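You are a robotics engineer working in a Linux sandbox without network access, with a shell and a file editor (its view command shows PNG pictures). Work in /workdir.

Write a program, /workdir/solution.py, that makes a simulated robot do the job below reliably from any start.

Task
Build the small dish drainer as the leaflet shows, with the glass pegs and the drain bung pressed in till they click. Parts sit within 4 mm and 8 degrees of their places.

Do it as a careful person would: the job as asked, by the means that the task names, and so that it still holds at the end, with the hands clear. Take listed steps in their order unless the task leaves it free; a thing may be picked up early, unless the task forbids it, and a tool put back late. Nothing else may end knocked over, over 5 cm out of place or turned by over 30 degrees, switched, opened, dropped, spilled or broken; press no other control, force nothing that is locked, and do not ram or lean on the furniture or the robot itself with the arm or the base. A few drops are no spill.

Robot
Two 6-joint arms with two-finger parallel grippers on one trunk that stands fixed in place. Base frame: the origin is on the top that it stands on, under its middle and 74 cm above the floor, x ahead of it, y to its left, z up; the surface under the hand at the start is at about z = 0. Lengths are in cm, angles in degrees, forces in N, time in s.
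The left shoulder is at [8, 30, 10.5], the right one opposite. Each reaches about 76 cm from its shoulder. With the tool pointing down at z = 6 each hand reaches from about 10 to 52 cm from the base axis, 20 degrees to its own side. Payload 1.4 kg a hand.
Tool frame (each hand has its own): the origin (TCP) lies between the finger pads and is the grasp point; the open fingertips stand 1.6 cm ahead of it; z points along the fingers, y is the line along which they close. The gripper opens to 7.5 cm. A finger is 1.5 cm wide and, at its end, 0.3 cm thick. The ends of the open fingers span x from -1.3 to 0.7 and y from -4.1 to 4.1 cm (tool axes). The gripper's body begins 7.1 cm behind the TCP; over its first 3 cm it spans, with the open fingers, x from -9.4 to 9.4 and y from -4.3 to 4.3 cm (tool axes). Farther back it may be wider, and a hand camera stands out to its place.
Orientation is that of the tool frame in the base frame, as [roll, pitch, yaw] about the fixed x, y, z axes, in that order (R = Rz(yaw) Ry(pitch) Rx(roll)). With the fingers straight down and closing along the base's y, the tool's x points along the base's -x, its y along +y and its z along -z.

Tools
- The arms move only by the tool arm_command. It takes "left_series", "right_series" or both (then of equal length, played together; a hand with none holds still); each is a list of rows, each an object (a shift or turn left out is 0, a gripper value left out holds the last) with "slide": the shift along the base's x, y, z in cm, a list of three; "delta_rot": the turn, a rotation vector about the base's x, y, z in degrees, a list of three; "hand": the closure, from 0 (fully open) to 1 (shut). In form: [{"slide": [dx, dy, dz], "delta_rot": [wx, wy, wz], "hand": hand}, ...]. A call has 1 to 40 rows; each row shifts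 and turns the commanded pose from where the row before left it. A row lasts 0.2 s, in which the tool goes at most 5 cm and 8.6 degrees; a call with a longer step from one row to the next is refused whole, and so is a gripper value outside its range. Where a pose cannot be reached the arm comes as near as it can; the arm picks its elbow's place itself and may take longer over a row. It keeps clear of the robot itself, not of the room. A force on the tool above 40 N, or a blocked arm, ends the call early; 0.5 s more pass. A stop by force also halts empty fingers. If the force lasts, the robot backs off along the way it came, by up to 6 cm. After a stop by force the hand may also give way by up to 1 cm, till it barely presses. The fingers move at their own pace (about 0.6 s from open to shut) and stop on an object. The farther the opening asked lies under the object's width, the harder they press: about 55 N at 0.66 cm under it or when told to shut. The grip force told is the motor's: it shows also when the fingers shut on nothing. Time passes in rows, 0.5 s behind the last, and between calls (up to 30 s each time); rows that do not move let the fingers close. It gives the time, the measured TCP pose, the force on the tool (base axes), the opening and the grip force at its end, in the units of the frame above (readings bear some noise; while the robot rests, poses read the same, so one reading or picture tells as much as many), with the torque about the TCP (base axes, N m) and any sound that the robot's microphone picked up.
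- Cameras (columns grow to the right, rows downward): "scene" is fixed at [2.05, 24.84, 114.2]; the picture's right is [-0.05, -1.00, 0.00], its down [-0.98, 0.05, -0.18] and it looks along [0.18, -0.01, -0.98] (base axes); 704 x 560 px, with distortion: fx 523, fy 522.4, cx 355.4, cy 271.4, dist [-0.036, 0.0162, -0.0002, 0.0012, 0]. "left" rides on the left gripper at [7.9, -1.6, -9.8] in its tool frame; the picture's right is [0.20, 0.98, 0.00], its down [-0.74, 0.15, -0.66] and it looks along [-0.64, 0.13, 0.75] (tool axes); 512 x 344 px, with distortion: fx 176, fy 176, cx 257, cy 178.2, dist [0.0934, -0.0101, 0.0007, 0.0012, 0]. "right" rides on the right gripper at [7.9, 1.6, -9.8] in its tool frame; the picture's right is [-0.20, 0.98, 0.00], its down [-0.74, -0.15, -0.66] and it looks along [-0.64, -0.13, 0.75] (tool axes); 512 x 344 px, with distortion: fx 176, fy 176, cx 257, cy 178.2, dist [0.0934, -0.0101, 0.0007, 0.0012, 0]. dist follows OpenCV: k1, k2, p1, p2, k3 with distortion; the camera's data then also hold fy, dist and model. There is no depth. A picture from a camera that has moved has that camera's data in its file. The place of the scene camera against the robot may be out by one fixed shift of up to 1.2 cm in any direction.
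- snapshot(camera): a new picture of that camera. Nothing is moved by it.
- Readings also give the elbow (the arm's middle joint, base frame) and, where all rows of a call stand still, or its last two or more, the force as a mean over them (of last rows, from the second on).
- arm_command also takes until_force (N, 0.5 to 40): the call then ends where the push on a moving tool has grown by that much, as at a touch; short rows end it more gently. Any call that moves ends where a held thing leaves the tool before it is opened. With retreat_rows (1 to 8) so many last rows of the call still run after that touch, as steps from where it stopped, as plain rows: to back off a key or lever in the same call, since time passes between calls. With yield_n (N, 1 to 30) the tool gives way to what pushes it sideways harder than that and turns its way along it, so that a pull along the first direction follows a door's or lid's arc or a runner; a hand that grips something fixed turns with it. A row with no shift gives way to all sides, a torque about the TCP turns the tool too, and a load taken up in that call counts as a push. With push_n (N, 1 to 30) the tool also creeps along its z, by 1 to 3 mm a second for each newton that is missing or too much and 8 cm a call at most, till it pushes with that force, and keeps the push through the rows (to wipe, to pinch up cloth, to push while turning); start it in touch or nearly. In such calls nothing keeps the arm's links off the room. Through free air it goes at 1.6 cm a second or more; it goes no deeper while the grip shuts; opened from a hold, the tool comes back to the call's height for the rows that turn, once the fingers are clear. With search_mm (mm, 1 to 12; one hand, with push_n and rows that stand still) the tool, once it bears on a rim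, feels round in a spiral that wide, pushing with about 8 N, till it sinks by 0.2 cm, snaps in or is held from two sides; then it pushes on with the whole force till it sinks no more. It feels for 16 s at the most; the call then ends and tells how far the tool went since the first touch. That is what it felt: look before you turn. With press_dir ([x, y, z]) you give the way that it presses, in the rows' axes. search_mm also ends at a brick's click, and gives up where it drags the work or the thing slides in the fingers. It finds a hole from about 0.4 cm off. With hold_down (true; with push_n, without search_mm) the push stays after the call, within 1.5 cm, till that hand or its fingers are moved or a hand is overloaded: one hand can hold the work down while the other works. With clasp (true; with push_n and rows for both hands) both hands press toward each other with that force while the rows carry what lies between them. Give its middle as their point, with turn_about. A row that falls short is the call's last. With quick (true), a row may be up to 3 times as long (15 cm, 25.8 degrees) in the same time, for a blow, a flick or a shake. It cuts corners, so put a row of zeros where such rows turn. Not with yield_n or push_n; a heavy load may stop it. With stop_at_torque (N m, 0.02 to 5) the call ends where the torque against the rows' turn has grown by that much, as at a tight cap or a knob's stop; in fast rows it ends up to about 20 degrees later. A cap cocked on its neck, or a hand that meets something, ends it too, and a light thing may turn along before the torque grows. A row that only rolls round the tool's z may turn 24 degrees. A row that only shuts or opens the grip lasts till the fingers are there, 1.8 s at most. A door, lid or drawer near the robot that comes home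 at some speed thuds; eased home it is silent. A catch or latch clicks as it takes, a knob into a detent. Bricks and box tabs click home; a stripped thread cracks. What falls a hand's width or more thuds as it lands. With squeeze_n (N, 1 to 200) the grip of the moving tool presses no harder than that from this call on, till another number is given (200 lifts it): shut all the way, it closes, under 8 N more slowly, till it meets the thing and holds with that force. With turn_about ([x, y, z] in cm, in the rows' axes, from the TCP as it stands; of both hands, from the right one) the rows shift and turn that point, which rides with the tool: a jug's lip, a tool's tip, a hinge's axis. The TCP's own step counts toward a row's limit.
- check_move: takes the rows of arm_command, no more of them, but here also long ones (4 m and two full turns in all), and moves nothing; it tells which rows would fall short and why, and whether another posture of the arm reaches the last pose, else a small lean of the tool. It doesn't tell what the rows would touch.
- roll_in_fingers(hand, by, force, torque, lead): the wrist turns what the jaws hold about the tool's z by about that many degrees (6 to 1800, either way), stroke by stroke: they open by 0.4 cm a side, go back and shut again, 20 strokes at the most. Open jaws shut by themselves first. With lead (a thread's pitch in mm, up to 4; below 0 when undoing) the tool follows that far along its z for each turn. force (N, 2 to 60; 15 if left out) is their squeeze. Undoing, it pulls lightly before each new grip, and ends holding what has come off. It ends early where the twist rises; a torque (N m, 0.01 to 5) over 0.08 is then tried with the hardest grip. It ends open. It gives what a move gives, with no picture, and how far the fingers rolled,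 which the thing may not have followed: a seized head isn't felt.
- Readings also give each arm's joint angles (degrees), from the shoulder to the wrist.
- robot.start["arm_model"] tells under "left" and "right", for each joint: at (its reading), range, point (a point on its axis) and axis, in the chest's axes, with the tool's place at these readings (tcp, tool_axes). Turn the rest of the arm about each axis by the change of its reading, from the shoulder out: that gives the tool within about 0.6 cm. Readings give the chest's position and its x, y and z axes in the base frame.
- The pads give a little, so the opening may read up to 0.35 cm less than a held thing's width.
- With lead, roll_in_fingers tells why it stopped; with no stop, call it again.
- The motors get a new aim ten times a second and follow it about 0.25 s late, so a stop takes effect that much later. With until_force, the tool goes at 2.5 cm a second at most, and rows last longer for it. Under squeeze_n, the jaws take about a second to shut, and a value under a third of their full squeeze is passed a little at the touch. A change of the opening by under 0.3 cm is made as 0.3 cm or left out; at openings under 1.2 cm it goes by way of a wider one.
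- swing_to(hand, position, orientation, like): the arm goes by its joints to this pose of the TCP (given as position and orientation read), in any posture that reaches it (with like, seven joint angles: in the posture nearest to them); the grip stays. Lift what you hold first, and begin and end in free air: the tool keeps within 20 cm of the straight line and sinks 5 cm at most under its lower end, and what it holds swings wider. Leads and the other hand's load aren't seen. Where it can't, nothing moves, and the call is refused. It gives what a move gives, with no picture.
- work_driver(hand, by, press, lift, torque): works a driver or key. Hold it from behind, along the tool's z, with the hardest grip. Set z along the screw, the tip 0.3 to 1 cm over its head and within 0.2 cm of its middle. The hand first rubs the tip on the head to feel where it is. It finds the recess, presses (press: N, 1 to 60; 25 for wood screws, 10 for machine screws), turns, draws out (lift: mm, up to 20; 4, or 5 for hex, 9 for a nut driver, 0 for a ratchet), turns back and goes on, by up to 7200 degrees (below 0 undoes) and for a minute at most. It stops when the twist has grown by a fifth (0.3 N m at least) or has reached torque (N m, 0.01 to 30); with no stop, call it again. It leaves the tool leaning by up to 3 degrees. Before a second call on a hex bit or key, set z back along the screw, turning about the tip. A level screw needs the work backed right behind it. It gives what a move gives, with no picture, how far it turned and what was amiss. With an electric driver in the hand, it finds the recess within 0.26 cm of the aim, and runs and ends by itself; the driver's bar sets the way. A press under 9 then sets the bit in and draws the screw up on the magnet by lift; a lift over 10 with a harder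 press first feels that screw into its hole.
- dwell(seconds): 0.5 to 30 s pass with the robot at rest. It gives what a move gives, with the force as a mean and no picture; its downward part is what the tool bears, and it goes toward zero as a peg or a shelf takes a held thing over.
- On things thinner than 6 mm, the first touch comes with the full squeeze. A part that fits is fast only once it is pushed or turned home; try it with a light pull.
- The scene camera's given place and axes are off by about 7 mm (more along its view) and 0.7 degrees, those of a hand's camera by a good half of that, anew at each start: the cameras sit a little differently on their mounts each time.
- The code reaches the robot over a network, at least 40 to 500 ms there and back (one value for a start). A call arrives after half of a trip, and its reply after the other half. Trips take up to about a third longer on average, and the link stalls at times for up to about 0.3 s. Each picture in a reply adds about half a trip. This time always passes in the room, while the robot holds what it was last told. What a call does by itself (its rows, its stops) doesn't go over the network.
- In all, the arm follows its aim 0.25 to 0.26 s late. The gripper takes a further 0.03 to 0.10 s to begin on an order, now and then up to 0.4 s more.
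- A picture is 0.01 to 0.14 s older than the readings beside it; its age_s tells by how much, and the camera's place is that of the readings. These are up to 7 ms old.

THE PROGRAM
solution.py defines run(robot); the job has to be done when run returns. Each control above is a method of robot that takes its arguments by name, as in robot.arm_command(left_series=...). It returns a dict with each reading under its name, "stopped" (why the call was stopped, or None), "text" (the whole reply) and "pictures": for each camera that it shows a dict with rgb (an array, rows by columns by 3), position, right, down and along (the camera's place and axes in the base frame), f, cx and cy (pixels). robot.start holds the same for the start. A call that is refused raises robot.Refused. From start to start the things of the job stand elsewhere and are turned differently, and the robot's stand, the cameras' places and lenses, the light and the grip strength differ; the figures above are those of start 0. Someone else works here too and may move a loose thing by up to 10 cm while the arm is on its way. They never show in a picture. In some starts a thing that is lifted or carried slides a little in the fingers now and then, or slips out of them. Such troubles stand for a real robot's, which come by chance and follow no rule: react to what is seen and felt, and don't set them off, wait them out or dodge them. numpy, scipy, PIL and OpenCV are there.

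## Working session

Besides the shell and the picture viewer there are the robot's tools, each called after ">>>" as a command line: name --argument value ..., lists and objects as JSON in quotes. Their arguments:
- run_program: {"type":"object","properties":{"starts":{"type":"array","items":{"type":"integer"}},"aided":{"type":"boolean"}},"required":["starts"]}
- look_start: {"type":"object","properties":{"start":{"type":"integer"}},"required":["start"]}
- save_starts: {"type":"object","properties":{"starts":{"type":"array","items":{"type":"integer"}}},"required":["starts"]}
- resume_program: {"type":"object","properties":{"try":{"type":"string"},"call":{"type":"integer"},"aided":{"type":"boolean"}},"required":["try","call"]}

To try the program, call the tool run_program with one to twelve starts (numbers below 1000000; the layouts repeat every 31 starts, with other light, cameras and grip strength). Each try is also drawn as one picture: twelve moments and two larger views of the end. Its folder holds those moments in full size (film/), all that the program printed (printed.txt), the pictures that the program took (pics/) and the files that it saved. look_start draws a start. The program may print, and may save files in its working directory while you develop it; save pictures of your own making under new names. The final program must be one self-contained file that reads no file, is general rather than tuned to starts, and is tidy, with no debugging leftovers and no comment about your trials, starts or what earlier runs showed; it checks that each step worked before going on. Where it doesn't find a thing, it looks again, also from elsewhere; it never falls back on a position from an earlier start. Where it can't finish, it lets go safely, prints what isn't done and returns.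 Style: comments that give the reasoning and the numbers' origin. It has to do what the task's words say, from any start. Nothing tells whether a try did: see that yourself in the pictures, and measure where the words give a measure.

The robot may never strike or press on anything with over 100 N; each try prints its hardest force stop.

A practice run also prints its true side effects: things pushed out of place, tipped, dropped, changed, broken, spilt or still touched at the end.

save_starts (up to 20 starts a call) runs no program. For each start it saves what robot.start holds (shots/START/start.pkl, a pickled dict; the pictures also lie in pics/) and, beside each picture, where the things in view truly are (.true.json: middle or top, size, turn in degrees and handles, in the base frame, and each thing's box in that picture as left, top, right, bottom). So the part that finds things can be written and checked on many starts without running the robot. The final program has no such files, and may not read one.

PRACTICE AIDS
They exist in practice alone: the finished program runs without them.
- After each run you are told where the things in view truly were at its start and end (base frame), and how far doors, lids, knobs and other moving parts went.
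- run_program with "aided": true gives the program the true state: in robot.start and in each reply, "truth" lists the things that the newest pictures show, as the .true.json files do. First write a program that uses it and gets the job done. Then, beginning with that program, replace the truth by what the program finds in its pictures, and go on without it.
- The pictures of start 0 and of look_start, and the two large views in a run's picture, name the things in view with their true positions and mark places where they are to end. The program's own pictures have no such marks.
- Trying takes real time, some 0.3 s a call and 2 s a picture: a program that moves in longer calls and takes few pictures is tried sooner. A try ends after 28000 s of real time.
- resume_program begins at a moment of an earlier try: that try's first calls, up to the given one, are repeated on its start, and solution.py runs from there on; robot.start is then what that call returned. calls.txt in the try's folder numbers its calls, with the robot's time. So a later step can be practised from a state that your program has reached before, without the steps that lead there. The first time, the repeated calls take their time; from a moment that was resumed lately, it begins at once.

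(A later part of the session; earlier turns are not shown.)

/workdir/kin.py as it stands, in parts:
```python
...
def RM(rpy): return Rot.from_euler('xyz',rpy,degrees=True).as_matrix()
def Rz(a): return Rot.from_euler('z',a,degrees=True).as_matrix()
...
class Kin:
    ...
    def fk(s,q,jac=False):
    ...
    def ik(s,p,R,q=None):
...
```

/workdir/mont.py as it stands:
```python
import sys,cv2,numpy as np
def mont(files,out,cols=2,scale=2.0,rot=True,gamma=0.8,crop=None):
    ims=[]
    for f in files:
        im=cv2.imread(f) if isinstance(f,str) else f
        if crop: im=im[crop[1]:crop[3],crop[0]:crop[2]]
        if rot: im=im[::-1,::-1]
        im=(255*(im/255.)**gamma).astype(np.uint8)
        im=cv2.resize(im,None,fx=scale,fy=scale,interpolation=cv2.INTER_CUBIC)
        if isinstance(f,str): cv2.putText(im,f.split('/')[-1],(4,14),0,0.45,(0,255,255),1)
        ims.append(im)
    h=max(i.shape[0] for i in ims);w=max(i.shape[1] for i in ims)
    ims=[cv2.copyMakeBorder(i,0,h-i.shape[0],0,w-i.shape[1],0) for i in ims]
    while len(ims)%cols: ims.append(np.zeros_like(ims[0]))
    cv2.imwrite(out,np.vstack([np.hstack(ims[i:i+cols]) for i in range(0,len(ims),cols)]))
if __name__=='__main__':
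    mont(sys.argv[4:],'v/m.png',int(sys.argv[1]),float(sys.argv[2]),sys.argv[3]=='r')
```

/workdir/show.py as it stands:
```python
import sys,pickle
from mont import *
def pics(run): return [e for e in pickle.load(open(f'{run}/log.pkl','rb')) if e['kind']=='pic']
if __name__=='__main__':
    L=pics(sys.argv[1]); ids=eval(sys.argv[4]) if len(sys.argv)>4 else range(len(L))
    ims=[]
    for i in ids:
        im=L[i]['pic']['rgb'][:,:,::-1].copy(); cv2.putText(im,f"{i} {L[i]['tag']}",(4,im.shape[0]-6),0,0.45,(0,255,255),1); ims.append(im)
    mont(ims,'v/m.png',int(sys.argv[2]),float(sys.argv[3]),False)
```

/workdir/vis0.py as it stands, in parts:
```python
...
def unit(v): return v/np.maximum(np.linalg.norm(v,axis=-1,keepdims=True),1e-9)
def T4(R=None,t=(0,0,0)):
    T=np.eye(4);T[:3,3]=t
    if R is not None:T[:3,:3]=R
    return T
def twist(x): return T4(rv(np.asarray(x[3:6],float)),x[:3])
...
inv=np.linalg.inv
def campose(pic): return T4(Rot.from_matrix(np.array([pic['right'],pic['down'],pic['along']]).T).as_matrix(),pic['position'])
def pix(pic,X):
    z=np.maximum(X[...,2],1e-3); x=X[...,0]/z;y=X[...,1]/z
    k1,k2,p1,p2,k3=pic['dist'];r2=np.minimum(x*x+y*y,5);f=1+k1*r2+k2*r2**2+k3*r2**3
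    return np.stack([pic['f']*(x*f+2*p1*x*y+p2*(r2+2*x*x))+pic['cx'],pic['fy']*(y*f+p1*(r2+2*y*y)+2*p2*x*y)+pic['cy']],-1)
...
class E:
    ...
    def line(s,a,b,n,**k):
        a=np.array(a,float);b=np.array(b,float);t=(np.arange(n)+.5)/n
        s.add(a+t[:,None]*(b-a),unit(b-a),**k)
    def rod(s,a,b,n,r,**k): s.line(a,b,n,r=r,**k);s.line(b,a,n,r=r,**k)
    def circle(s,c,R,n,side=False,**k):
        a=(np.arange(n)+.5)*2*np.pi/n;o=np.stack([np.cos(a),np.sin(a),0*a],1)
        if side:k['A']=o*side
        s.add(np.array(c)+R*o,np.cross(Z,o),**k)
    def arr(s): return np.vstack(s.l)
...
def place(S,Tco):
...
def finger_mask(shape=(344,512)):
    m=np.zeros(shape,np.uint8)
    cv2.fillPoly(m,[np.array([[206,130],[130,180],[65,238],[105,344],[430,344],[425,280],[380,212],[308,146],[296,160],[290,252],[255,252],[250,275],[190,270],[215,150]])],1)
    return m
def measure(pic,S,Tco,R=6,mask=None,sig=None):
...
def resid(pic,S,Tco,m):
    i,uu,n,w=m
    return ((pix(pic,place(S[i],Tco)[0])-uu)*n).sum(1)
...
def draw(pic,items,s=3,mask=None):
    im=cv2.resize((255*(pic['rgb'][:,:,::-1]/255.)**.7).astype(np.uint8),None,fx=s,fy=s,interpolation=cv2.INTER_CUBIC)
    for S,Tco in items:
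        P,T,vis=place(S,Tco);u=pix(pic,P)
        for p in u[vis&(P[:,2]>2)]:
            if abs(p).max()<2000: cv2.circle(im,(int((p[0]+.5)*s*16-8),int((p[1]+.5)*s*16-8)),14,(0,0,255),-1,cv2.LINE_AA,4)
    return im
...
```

View /workdir/v/m.png

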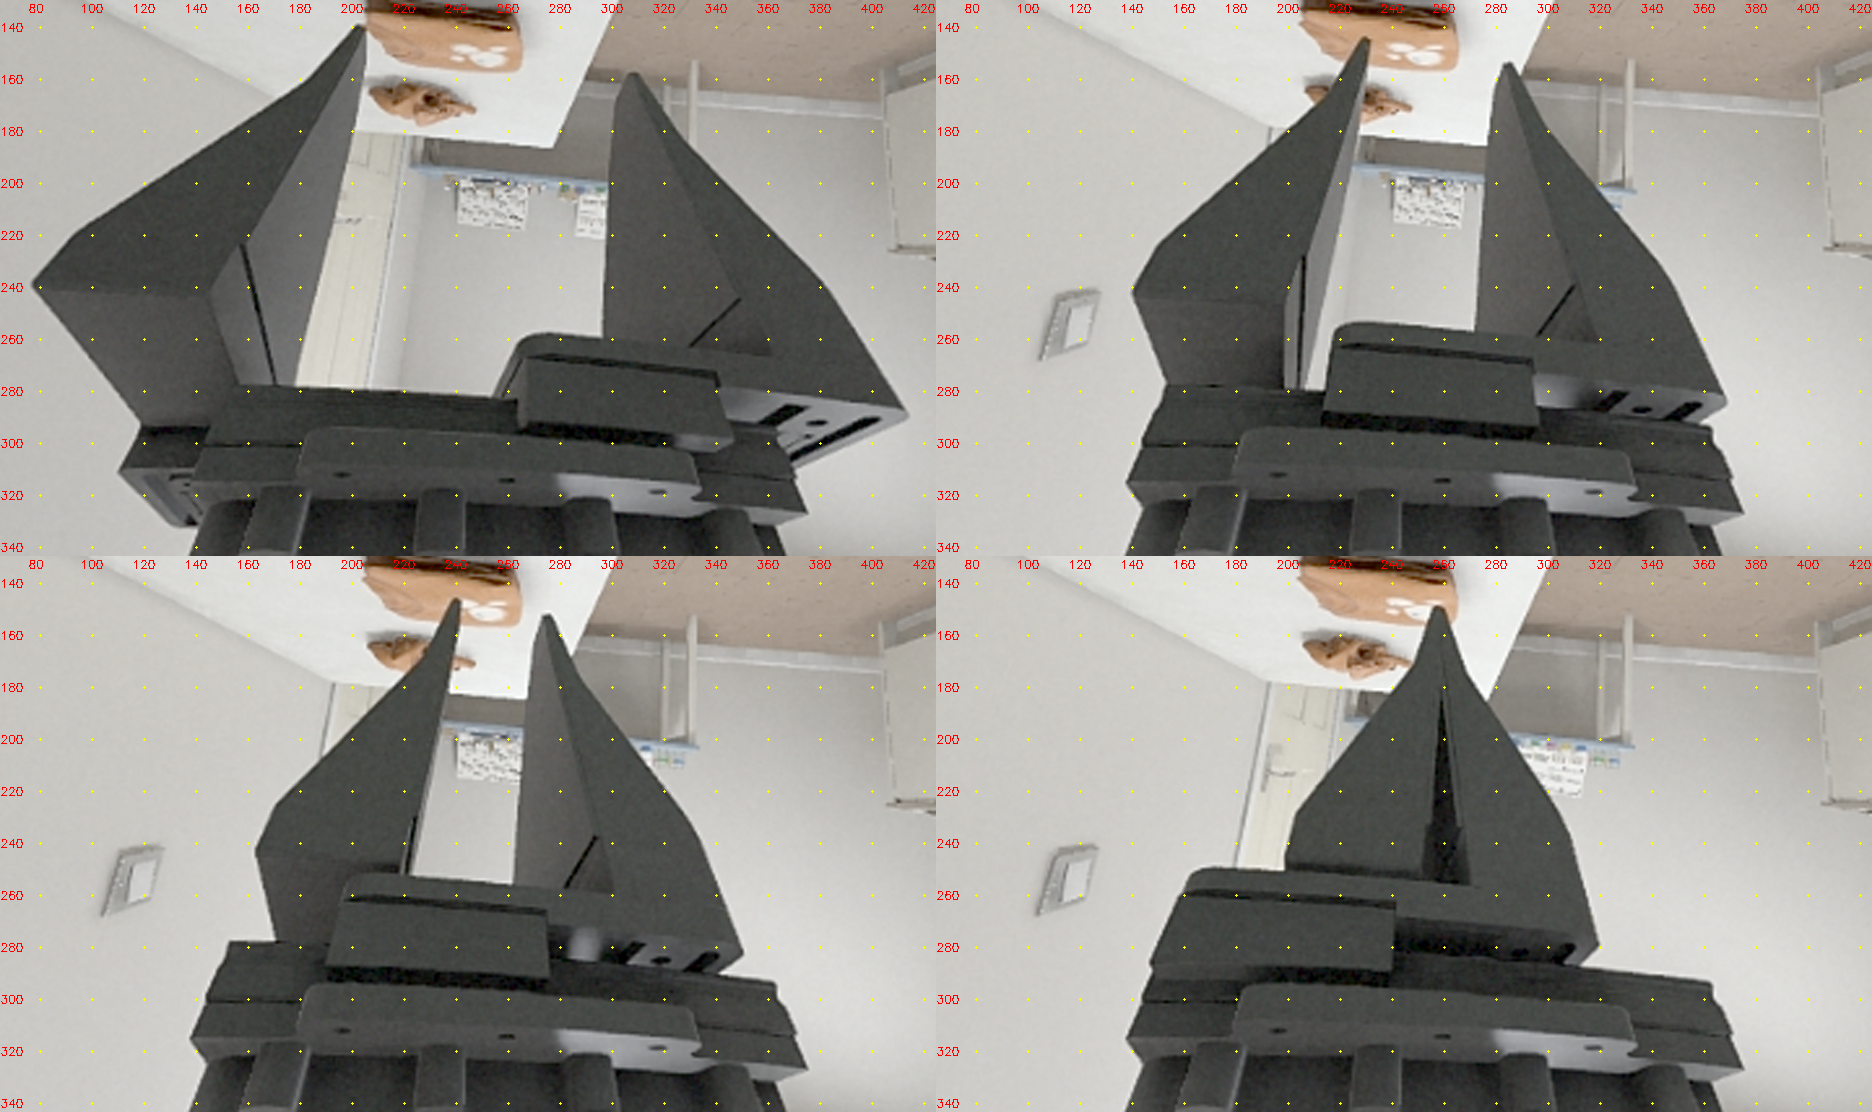

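```bash
cd /workdir; cat >> vis0.py <<'EOF'
def ray(pic,u):
    K=np.array([[pic['f'],0,pic['cx']],[0,pic['fy'],pic['cy']],[0,0,1]])
    x=cv2.undistortPointsIter(np.array([[u]],float),K,np.array(pic['dist'],float),None,None,(3,50,1e-8))[0,0]
    return unit(np.r_[x,1])
def tri(rays):
    A=0;b=0
    for o,d in rays: M=np.eye(3)-np.outer(d,d);A=A+M;b=b+M@o
    X=np.linalg.solve(A,b);return X,max(np.linalg.norm(np.cross(X-o,d)) for o,d in rays)
def nominal_mount(side):
    Ms=[]
    for s in range(31):
        st=pickle.load(open(f'shots/{s}/start.pkl','rb'))
        Ms.append(inv(T4(RM(st[side+'_orientation']),st[side+'_position']))@campose(st['pictures'][side]))
    M=np.mean(Ms,0);return T4(Rot.from_matrix(M[:3,:3]).as_matrix(),M[:3,3])
EOF
cat > fing0.py <<'EOF'
from vis0 import *
from show import pics
np.set_printoptions(precision=3,suppress=True,linewidth=200)
L=pics('runs/008_start1');pic=L[10]['pic']
for s in('left','right'):M=nominal_mount(s);print(M,Rot.from_matrix(M[:3,:3]).as_rotvec(degrees=True))
Mt=twist([-.5,.12,-.1,np.radians(-.34),np.radians(.11),0])@nominal_mount('left')
def P(t,x,y):return(65+(x-936*(t%2))/2.6-.5,130+(y-556*(t//2))/2.6-.5)
op=[7.5,3.75,2.25,0]
pts={'Ltip':(-1,[(360,27),(1366,38),(456,598),(1436,607)]),'Lknee':(-1,[(308,80),(1335,95),(428,655),(1412,665)]),'L2':(-1,[(72,238),(1158,245),(277,804),(1298,810)]),
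'Lc':(-1,[(32,285),(1132,293),(255,851),(1285,857)]),'Li':(-1,[(210,293),(1285,302),(400,862)]),'Lslit':(-1,[(242,245),(1304,255),(414,818)]),
'Rtip':(1,[(634,73),(1508,63),(548,616),(1439,607)]),'Rknee':(1,[(680,145),(1545,135),(580,685),(1467,672)]),'R2':(1,[(830,290),(1668,272),(696,828),(1570,825)]),'Rc':(1,[(908,413),(1727,402),(743,953),(1600,945)]),'Rslit':(1,[(739,298),(1574,285),(595,837),(1462,827)]),'Rfar':(1,[(617,100),(1495,90),(535,642)]),'Rblock':(1,[(520,342),(1335,330),(346,881),(1190,876)])}
for k,(sg,l) in pts.items():
    print(k,*tri([(Mt[:3,3]-[0,sg*op[t]/2,0],Mt[:3,:3]@ray(pic,P(t,*u))) for t,u in enumerate(l)]))
EOF
python3 fing0.py
```

```text
[[ 0.203 -0.739 -0.643  7.847]
 [ 0.979  0.153  0.133 -1.613]
 [-0.    -0.656  0.754 -9.742]
 [ 0.     0.     0.     1.   ]] [-34.336 -27.95   74.709]
[[-0.203 -0.739 -0.643  7.865]
 [ 0.979 -0.153 -0.133  1.641]
 [ 0.    -0.657  0.754 -9.794]
 [ 0.     0.     0.     1.   ]] [-29.491 -36.247  96.824]
Ltip [ 0.716 -0.174  1.143] 0.06689877952886757
Lknee [ 0.644 -0.678 -1.421] 0.06636258167047591
L2 [ 0.8   -2.413 -5.736] 0.07056808310438688
Lc [ 0.726 -2.438 -6.425] 0.06205364792417994
Li [ 0.443 -0.543 -6.275] 0.0033743784470678957
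Lslit [ 0.484 -0.44  -5.514] 0.019558668167078665
Rtip [ 0.845 -0.007  0.94 ] 0.08872023333734075
Rknee [ 0.66   0.644 -1.615] 0.11531422865041856
R2 [ 0.622  2.332 -5.158] 0.09299396273327923
Rc [ 0.706  2.244 -7.169] 0.058067673912986825
Rslit [ 0.76   0.297 -5.666] 0.03438402589517065
Rfar [-0.498  0.092  1.488] 0.011618157141502492
Rblock [ 0.486 -3.531 -6.647] 0.0444091089688609
```

```bash
cd /workdir; cat > fing1.py <<'EOF'
from vis0 import *
from show import pics
from mont import mont
np.set_printoptions(precision=3,suppress=True,linewidth=200)
F0=dict(xn=.72,ya=.2,za=1.1,yk=.66,zk=-1.5,y2=2.38,z2=-5.5,xf0=-1.1,yf0=0.,xf1=-3.6,yf1=.3,yn=0.4,xt=.5,zt=1.5)
def fingers(p,op):
    p=type('p',(),p);e=E()
    for s in(-1,1):
        def ln(a,b,n,flip,**k):
            a=np.array(a)*[1,s,1]+[0,s*op/2,0];b=np.array(b)*[1,s,1]+[0,s*op/2,0]
            a,b=a+.08*(b-a),b+.08*(a-b)
            if flip*s>0:a,b=b,a
            e.line(a,b,n,k=-1,**k)
        ln((p.xn,p.ya,1.0),(p.xn,p.yk,-1.5),14,-1,name='tipO')
        ln((p.xn,p.yk+.0,p.zk),(p.xn,p.y2,-5.3),30,-1,name='out')
        ln((p.xf0,p.yf0,.8),(p.xf1,p.yf1,-3.5),24,1,A=(0,-s,0),name='far')
        ln((p.xn,0,1.),(p.xn,0,-1.5),10,1,A=(0,s,0),name='nearI')
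        a=np.array([p.xt,s*op/2+s*.04,p.zt]);b=a+[0,s*.1,0]
        e.line(*((b,a) if s>0 else (a,b)),2,k=-1,name='end')
    return e
if __name__=='__main__':
    L=pics('runs/008_start1');MN={s:nominal_mount(s) for s in('left','right')}
    G=[]
    for s in range(31):
        st=pickle.load(open(f'shots/{s}/start.pkl','rb'))
        for c in('left','right'):G.append([c,np.zeros(6),[(st['pictures'][c],7.5)]])
    G[2][2]+=[(L[i]['pic'],o) for i,o in zip(range(10,15),(7.5,5.625,3.75,2.25,1.125))];G[3][2]+=[(L[i]['pic'],7.5) for i in(25,26,27,28)]
    p=dict(F0);free=['xn','ya','yk','zk','y2','xf0','yf0','xf1','yf1','zt'];n=len(free)
    Tc=lambda c,x:inv(twist(x)@MN[c])
    W=np.array([.25]*3+[.004]*3)**-2.
    for it,R in enumerate((16,16,12,12,8,8,5,5,3,3,2,2,2,2)):
        H=np.zeros((n+6*len(G),)*2);g=np.zeros(len(H));rs=[];cache={}
        for k,(c,x,views) in enumerate(G):
            ix=np.r_[:n,n+6*k:n+6*k+6]
            for pic,o in views:
                if o not in cache:cache[o]=fingers(p,o).arr(),[fingers({**p,a:p[a]+1e-4},o).arr() for a in free]
                S,Sd=cache[o];T=Tc(c,x);m=measure(pic,S,T,R);r=resid(pic,S,T,m);rs.append(r)
                J=np.stack([(resid(pic,s_,T,m)-r)/1e-4 for s_ in Sd]+[(resid(pic,S,Tc(c,x+1e-4*e_),m)-r)/1e-4 for e_ in np.eye(6)],1)
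                w=m[3]/(1+(r/(R/4))**2)/max(R/4,.5)**2;H[np.ix_(ix,ix)]+=J.T@(J*w[:,None]);g[ix]+=J.T@(w*r)
            H[ix[n:],ix[n:]]+=W;g[ix[n:]]+=W*x
        H[range(n),range(n)]+=3 if it>1 else 1e4;d=-np.linalg.solve(H,g)
        for a,v in zip(free,d):p[a]+=v
        for k,v in enumerate(G):v[1]=v[1]+d[n+6*k:n+6*k+6]
    print({k:round(float(v),3) for k,v in p.items()},np.median(abs(np.concatenate(rs))))
    X=np.array([v[1] for v in G])*[1,1,1,57.3,57.3,57.3];print(X[:12],X[::2].mean(0),X[1::2].mean(0),X.std(0),abs(X).max(0),sep='\n')
    pickle.dump(p,open('fing.pkl','wb'))
    mont([draw(G[k][2][j][0],[(fingers(p,G[k][2][j][1]).arr(),Tc(G[k][0],G[k][1]))],3)[390:840,300:1200] for k,j in((2,1),(2,4),(3,0),(10,0))],'v/m.png',2,1,False,1)
EOF
python3 fing1.py
```

```text
{'xn': 1.656, 'ya': -1.017, 'za': 1.1, 'yk': 0.132, 'zk': -1.391, 'y2': 1.795, 'z2': -5.5, 'xf0': -1.219, 'yf0': -0.152, 'xf1': -4.649, 'yf1': -0.09, 'yn': 0.4, 'xt': 0.5, 'zt': 1.689} 0.7579030260434003
[[-0.036  0.065 -0.255 -0.121  0.011  0.01 ]
 [ 0.127 -0.092 -0.205  0.045 -0.004 -0.069]
 [ 0.134  0.047 -0.978  0.227 -0.145 -0.467]
 [ 0.295 -0.148 -0.062 -0.243  0.374 -0.089]
 [ 0.018  0.226 -0.115 -0.138 -0.165 -0.069]
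 [ 0.193  0.242 -0.295  0.28  -0.146 -0.013]
 [-0.263  0.051  0.204 -0.007  0.03   0.03 ]
 [ 0.153  0.103 -0.957 -0.388  0.033  0.103]
 [-0.022  0.523  0.084 -0.112  0.09  -0.085]
 [ 0.195 -0.451 -0.115 -0.101 -0.093  0.077]
 [-0.037  0.228  0.312 -0.084 -0.    -0.157]
 [ 0.119  0.209  0.352  0.187 -0.165  0.049]]
[-0.053  0.082 -0.039 -0.02  -0.011 -0.045]
[ 0.046 -0.058  0.039 -0.038  0.016  0.005]
[0.207 0.224 0.365 0.139 0.095 0.093]
[0.491 0.662 0.978 0.388 0.374 0.467]
```

View /workdir/v/m.png

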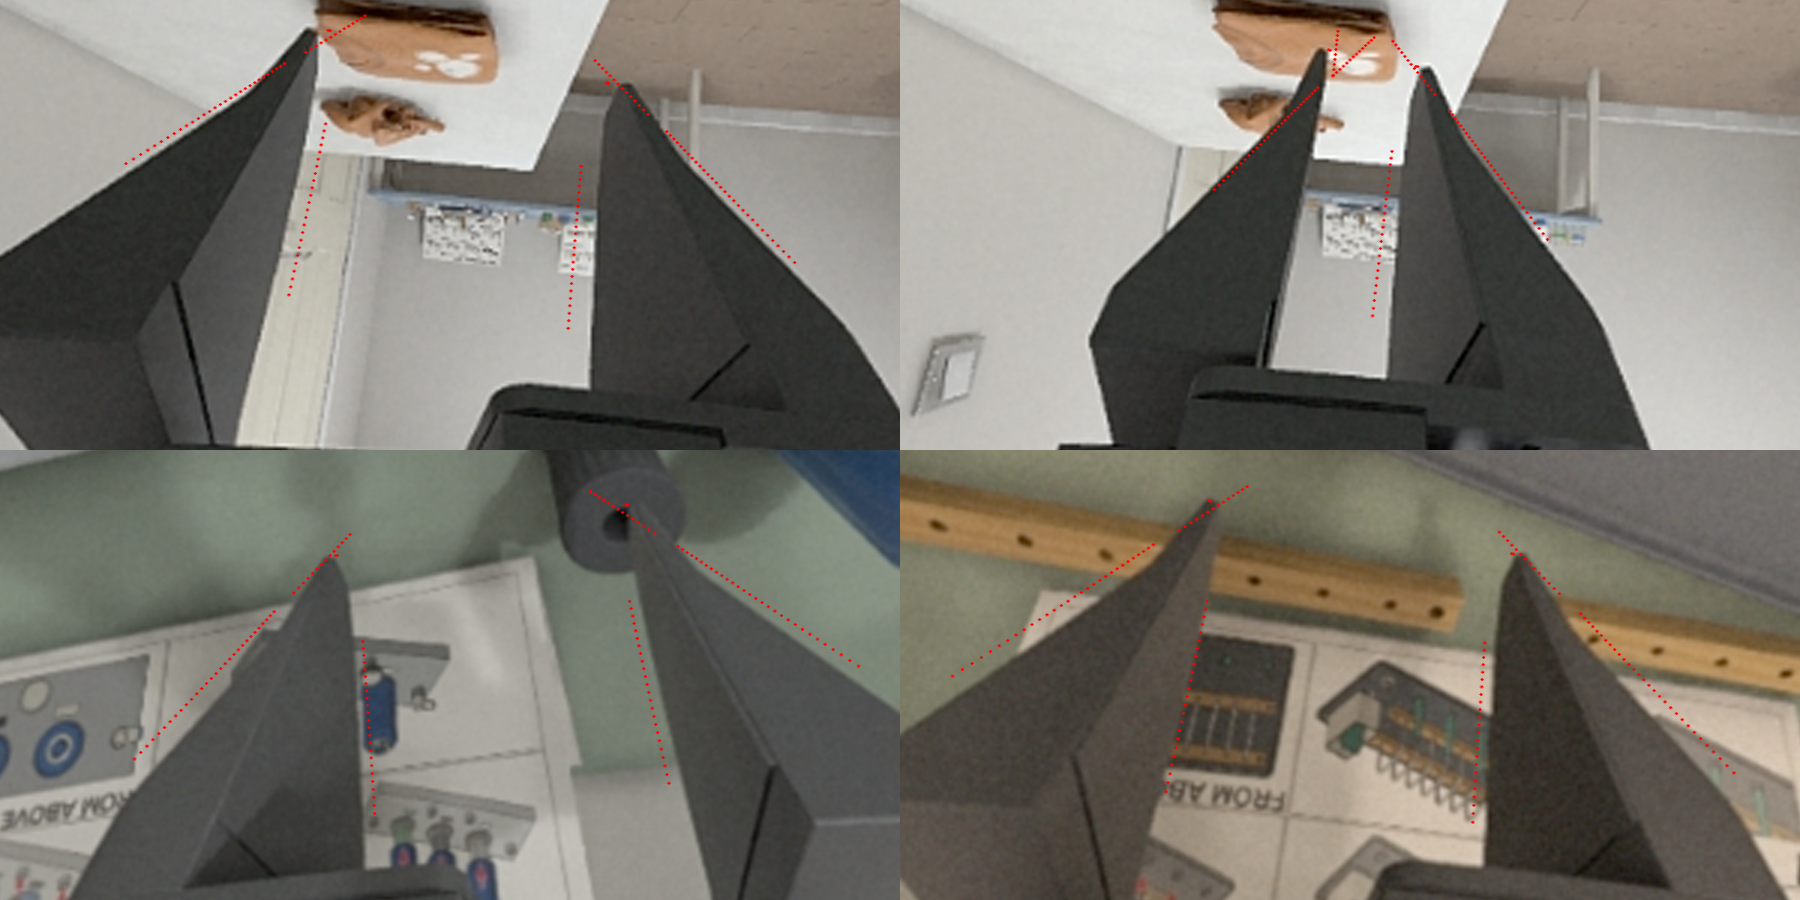

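```bash
cd /workdir; sed -i 's/if flip\*s>0:a,b=b,a/if flip*s<0:a,b=b,a/' fing1.py; python3 fing1.py
```

```text
{'xn': 0.6, 'ya': 0.358, 'za': 1.1, 'yk': 0.823, 'zk': -1.314, 'y2': 2.487, 'z2': -5.5, 'xf0': -1.218, 'yf0': -0.02, 'xf1': -5.066, 'yf1': 0.231, 'yn': 0.4, 'xt': 0.5, 'zt': 1.655} 0.0916795834757196
[[-0.261 -0.318 -0.02  -0.034 -0.296  0.02 ]
 [ 0.363 -0.006 -0.082 -0.158  0.209  0.249]
 [-0.529  0.13   0.075 -0.408 -0.146  0.354]
 [ 0.098 -0.179  0.294  0.161  0.193 -0.207]
 [ 0.139  0.13  -0.356 -0.052 -0.01   0.053]
 [-0.216  0.332  0.348  0.008  0.239 -0.043]
 [-0.483  0.373  0.141 -0.342  0.011 -0.004]
 [ 0.281 -0.072 -0.936 -0.792  0.269  0.294]
 [ 0.144  0.416 -0.214 -0.395  0.024 -0.026]
 [-0.548  0.111  0.146 -0.068 -0.131  0.116]
 [-0.044  0.098  0.245  0.201  0.117 -0.015]
 [ 0.061  0.168  0.199  0.336  0.185 -0.257]]
[-0.066 -0.021 -0.053 -0.046 -0.052  0.022]
[ 0.06   0.107  0.053 -0.056  0.051  0.023]
[0.338 0.277 0.353 0.206 0.137 0.122]
[0.794 0.74  1.039 0.792 0.296 0.354]
```

View /workdir/v/m.png

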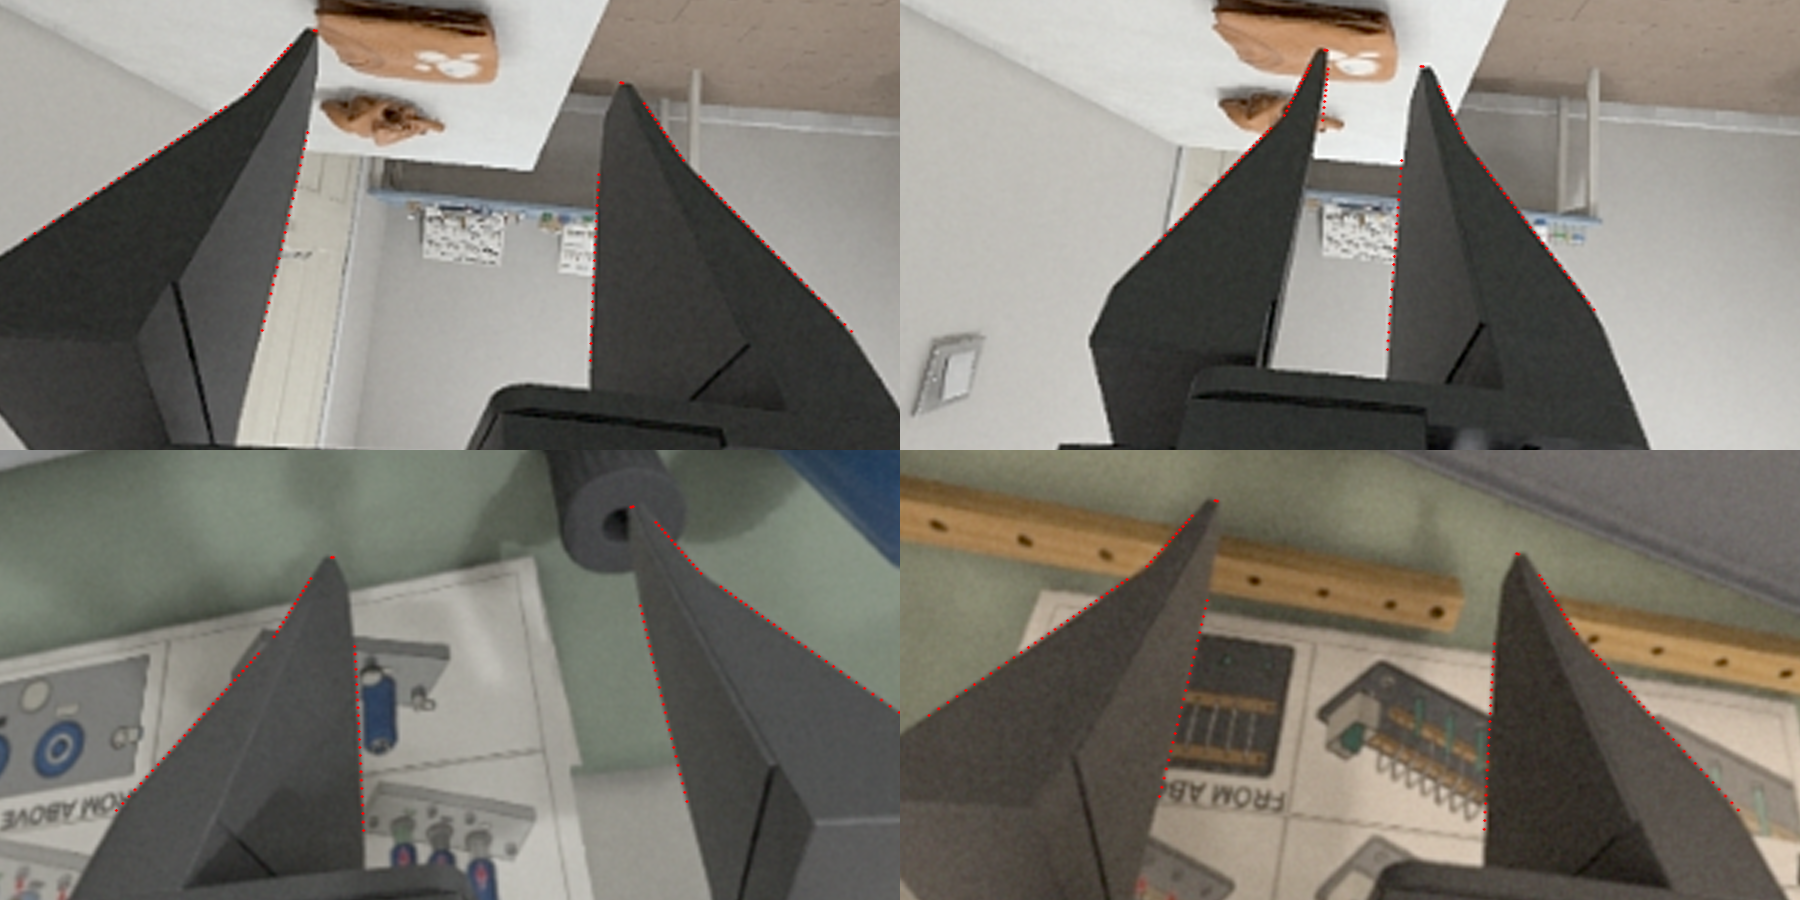

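```bash
cd /workdir
cat > cal1.py <<'EOF'
from vis0 import *
from show import pics
from mont import mont
st=pickle.load(open('shots/1/start.pkl','rb'));K=Kin(st,'left');MN=nominal_mount('left')
def calibrated(e):
    Tt=campose(e['pic'])@inv(MN);q=K.ik(Tt[:3,3],Tt[:3,:3],np.array(e['read']['left_joint angles'])[[0,1,3,4,5,6]])[0]
    p,R=K.fk(q+[0.88,0,0.01,0.59,0.65,-2.19])
    return T4(R,p)@twist(np.r_[-0.51,0.12,0.03,np.radians([-0.36,0.18,0.01])])@MN
A=pics('runs/005_start1');B=pics('runs/008_start1');M=finger_mask()
def solve(build,p,free,views,sched,sv=(.12,.005)):
    "build(p)->(E,Two). views: log entries; each may stray a little from its calibrated pose"
    p=dict(p);n=len(free);V=[(e['pic'],inv(calibrated(e))) for e in views];X=np.zeros((len(V),6));W=np.array([sv[0]]*3+[sv[1]]*3)**-2.
    for R in sched:
        e,Tw=build(p);S=e.arr();D=[build({**p,k:p[k]+1e-4}) for k in free];D=[(a.arr(),b) for a,b in D]
        H=np.zeros((n+6*len(V),)*2);g=np.zeros(len(H));rs=[];nm=[]
        for k,(pic,Tc) in enumerate(V):
            T=twist(X[k])@Tc;m=measure(pic,S,T@Tw,R,M);r=resid(pic,S,T@Tw,m);rs.append(r);nm.append(S[m[0],14]);ix=np.r_[:n,n+6*k:n+6*k+6]
            if len(r):
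                J=np.stack([(resid(pic,a,T@b,m)-r)/1e-4 for a,b in D]+[(resid(pic,S,twist(X[k]+1e-4*e_)@Tc@Tw,m)-r)/1e-4 for e_ in np.eye(6)],1)
                w=m[3]/(1+(r/(R/4))**2)/max(R/3,.7)**2;H[np.ix_(ix,ix)]+=J.T@(J*w[:,None]);g[ix]+=J.T@(w*r)
            H[ix[n:],ix[n:]]+=W;g[ix[n:]]+=W*X[k]
        H[range(n),range(n)]+=5;d=-np.linalg.solve(H,g)
        for k,v in zip(free,d):p[k]+=v
        X+=d[n:].reshape(-1,6)
    e,Tw=build(p)
    if sched:
        r=np.concatenate(rs);nm=np.concatenate(nm);print({k:round(float(v),3) for k,v in p.items()})
        print(' | '.join('%s %d %.2f %.2f'%(n_,(nm==k).sum(),np.median(r[nm==k]),np.median(abs(r[nm==k]))) for k,n_ in enumerate(e.names) if (nm==k).any()))
    out=[]
    for k,(pic,Tc) in enumerate(V):
        T=twist(X[k])@Tc@Tw;u=pix(pic,place(e.arr(),T)[0]);lo=np.clip(u.min(0)-8,0,[500,330]);hi=np.clip(u.max(0)+8,12,[512,344]);c=(lo+hi)/2;w=max(hi-lo)/2
        s=230/w;im=draw(pic,[(e.arr(),T)],s);im=cv2.warpAffine(im,np.array([[1,0,230-c[0]*s],[0,1,230-c[1]*s]]),(460,460));out.append(im)
    return p,out
def box(e,c,a,b,z0,z1,k,step=.5,name='box'):
    C=np.array([[-a,-b,0],[a,-b,0],[a,b,0],[-a,b,0]])+[c[0],c[1],0]
    for i in range(4):
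        P,Q=C[i],C[(i+1)%4];o=np.cross(unit(Q-P),Z);n=int(round(np.linalg.norm(Q-P),0)/step)+2
        e.line(P+Z*z1,Q+Z*z1,(12,12)[i%2],A=-o,k=k,name=name+'far');e.line(P+Z*z1,Q+Z*z1,12,A=o,k=1,name=name+'near');e.line(P+Z*z0,Q+Z*z0,12,A=o,k=k,name=name+'foot')
W=lambda p:T4(Rz(p['yaw']*10),(p['x'],p['y'],0))
def holder(p):
    e=E();box(e,(0,0),p['a'],p['b'],0,p['h'],2)
    C=np.array([(p['y0'],p['h']),(p['y1'],3.5),(p['y2'],5),(p['y3'],6.3),(p['y4'],7.4),(p['y5'],8.3),(3,p['z6']),(2,p['z7']),(1,p['z8']),(0,p['z9'])])
    C=np.vstack([C*[-1,1],C[-2::-1]])
    for i in range(7):
        for a,b in zip(C,C[1:]):e.rod(((i-3)*p['pitch'],*a),((i-3)*p['pitch'],*b),2,p['r'],name='hoop')
    return e,W(p)
def rail(p):
    e=E();box(e,(0,0),p['a'],p['b'],0,p['h'],2)
    for i in range(7):e.circle(((i-3)*p['pitch'],0,p['h']),p['r'],10,k=-1,name='hole')
    for s in(-1,1):e.circle((s*p['e'],0,p['h']),p['R'],12,k=-1,name='end')
    return e,W(p)
def pegs(p):
    e=E();box(e,(0,0),p['a'],p['b'],0,p['h'],2)
    for x in(-p['s'],p['s']):
        for y in(-p['s'],p['s']):
            for z,r in((2.5,'r0'),(4.5,'r1'),(6.5,'r2'),(8.5,'r3')):e.rod((x,y,z-.8),(x,y,z+.8),4,p[r],k=-2,name=r)
    return e,W(p)
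def cup(p):
    e=E()
    for w,z,k,nm in((0,8.5,1,'O'),(p['w'],8.5,-1,'I'),(p['in'],0,1,'foot')):
        a,b=p['a']-w,p['b']-w;C=np.array([[-a,-b,z],[a,-b,z],[a,b,z],[-a,b,z]])
        for i in range(4):
            t=unit(C[(i+1)%4]-C[i]);o=np.cross(t,Z);e.line(C[i]+t*.7,C[(i+1)%4]-t*.7,12,k=k,A={'O':-o,'I':0,'foot':o}[nm],name=nm)
    return e,W(p)
def divider(p):
    e=E();box(e,(0,0),p['a'],p['b'],0,p['h'],2)
    for s in(-1,1):
        y=s*.2
        for a,b in(((2.45,2.5),(2.45,10.9-p['c'])),((2.45,10.9-p['c']),(2.45-p['c'],10.9)),((2.45-p['c'],10.9),(0,10.9))):
            for m in(-1,1):e.line((m*a[0],y,a[1]),(m*b[0],y,b[1]),6,A=(0,s,0),name='plate')
    return e,W(p)
def bung(p):
    e=E();e.circle((0,0,p['zf']),1.4,24,k=-1,name='flange');e.circle((0,0,2.5),p['rk'],16,name='knob');return e,W(p)
if __name__=='__main__':
    S=(8,8,6,6,4,4,3,3,2,2,2,2);o=[]
    p=dict(x=22.85,y=63.05,yaw=-.5,a=12.2,b=6.3,h=2.0,pitch=3.4,r=.3,y0=4.5,y1=4.5,y2=4.55,y3=4.55,y4=4.3,y5=3.8,z6=8.9,z7=9.3,z8=9.45,z9=9.5)
    o+=solve(holder,p,list(p),[B[i] for i in(2,3,4,5,6,7,8,9)]+[A[24]],S)[1][:5:2]
    p=dict(x=42.9,y=47.7,yaw=-8.8,a=13.7,b=1.1,h=1.8,pitch=3.4,r=.37,R=.5,e=12.6)
    o+=solve(rail,p,list(p),[A[i] for i in(25,26,27,28,29,30,19,0)],S)[1][:1]
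    p=dict(x=35.7,y=3.5,yaw=-9,a=4.4,b=4.4,h=1.6,s=2.8,r0=.8,r1=.77,r2=.72,r3=.68)
    o+=solve(pegs,p,list(p),[B[i] for i in(18,17,19,20,22,24)]+[A[31]],S)[1][:4:3]
    p={'x':19.4,'y':4.5,'yaw':-8.7,'a':2.8,'b':5.5,'w':.25,'in':0}
    o+=solve(cup,p,list(p),[B[i] for i in(23,24,21,22)]+[A[i] for i in(31,32,33,34)],S)[1][:2]
    p=dict(x=25.8,y=-5.5,yaw=-8.3,a=3.3,b=2.,h=2.,c=.8)
    o+=solve(divider,p,list(p),[B[i] for i in(18,21,20,22,23)]+[A[i] for i in(32,33,34)],S)[1][:2]
    X=tri([(calibrated(e)[:3,3],calibrated(e)[:3,:3]@ray(e['pic'],u)) for e,u in((A[33],(191,54)),(A[34],(217,156)))])[0]
    p=dict(x=X[0],y=X[1],yaw=0,zf=1.,rk=.7)
    o+=solve(bung,p,['x','y','zf','rk'],[B[i] for i in(20,22,21,23)]+[A[i] for i in(31,33,34)],S)[1][:2]
    mont(o,'v/m.png',4,1,False,1)
EOF
python3 cal1.py
```

```text
{'x': 23.057, 'y': 63.385, 'yaw': -0.494, 'a': 11.855, 'b': 5.637, 'h': 3.021, 'pitch': 3.472, 'r': 0.082, 'y0': 4.748, 'y1': 4.775, 'y2': 4.682, 'y3': 4.746, 'y4': 4.446, 'y5': 4.037, 'z6': 9.502, 'z7': 9.599, 'z8': 9.596, 'z9': 9.586}
boxfar 141 0.02 0.52 | boxnear 73 -0.14 0.39 | boxfoot 77 0.37 0.56 | hoop 3188 0.02 0.66
{'x': 42.932, 'y': 47.746, 'yaw': -8.86, 'a': 13.833, 'b': 1.115, 'h': 1.775, 'pitch': 3.434, 'r': 0.324, 'R': 0.422, 'e': 12.722}
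boxfar 155 -0.03 0.08 | boxnear 78 -0.03 0.07 | boxfoot 78 0.07 0.16 | hole 415 0.05 0.11 | end 120 0.07 0.11
{'x': 35.136, 'y': 3.204, 'yaw': -9.083, 'a': 4.519, 'b': 4.528, 'h': 1.517, 's': 2.826, 'r0': 0.764, 'r1': 0.75, 'r2': 0.734, 'r3': 0.711}
boxfar 128 -0.03 0.19 | boxnear 129 -0.03 0.09 | boxfoot 128 0.02 0.13 | r0 185 -0.02 0.14 | r1 187 0.02 0.13 | r2 190 0.00 0.12 | r3 186 0.02 0.14
{'x': 18.844, 'y': 4.403, 'yaw': -8.71, 'a': 2.829, 'b': 5.415, 'w': 0.255, 'in': 0.209}
O 190 -0.01 0.15 | I 262 0.03 0.18 | foot 65 0.02 0.29
{'x': 25.547, 'y': -5.967, 'yaw': -8.345, 'a': 3.083, 'b': 2.068, 'h': 2.051, 'c': 0.634}
boxfar 100 0.03 0.26 | boxnear 126 -0.03 0.27 | boxfoot 131 -0.02 0.30 | plate 208 0.00 0.27
{'x': 18.068, 'y': -7.096, 'yaw': 0.0, 'zf': 1.255, 'rk': 0.685}
flange 144 -0.34 0.35 | knob 96 0.02 0.31
```

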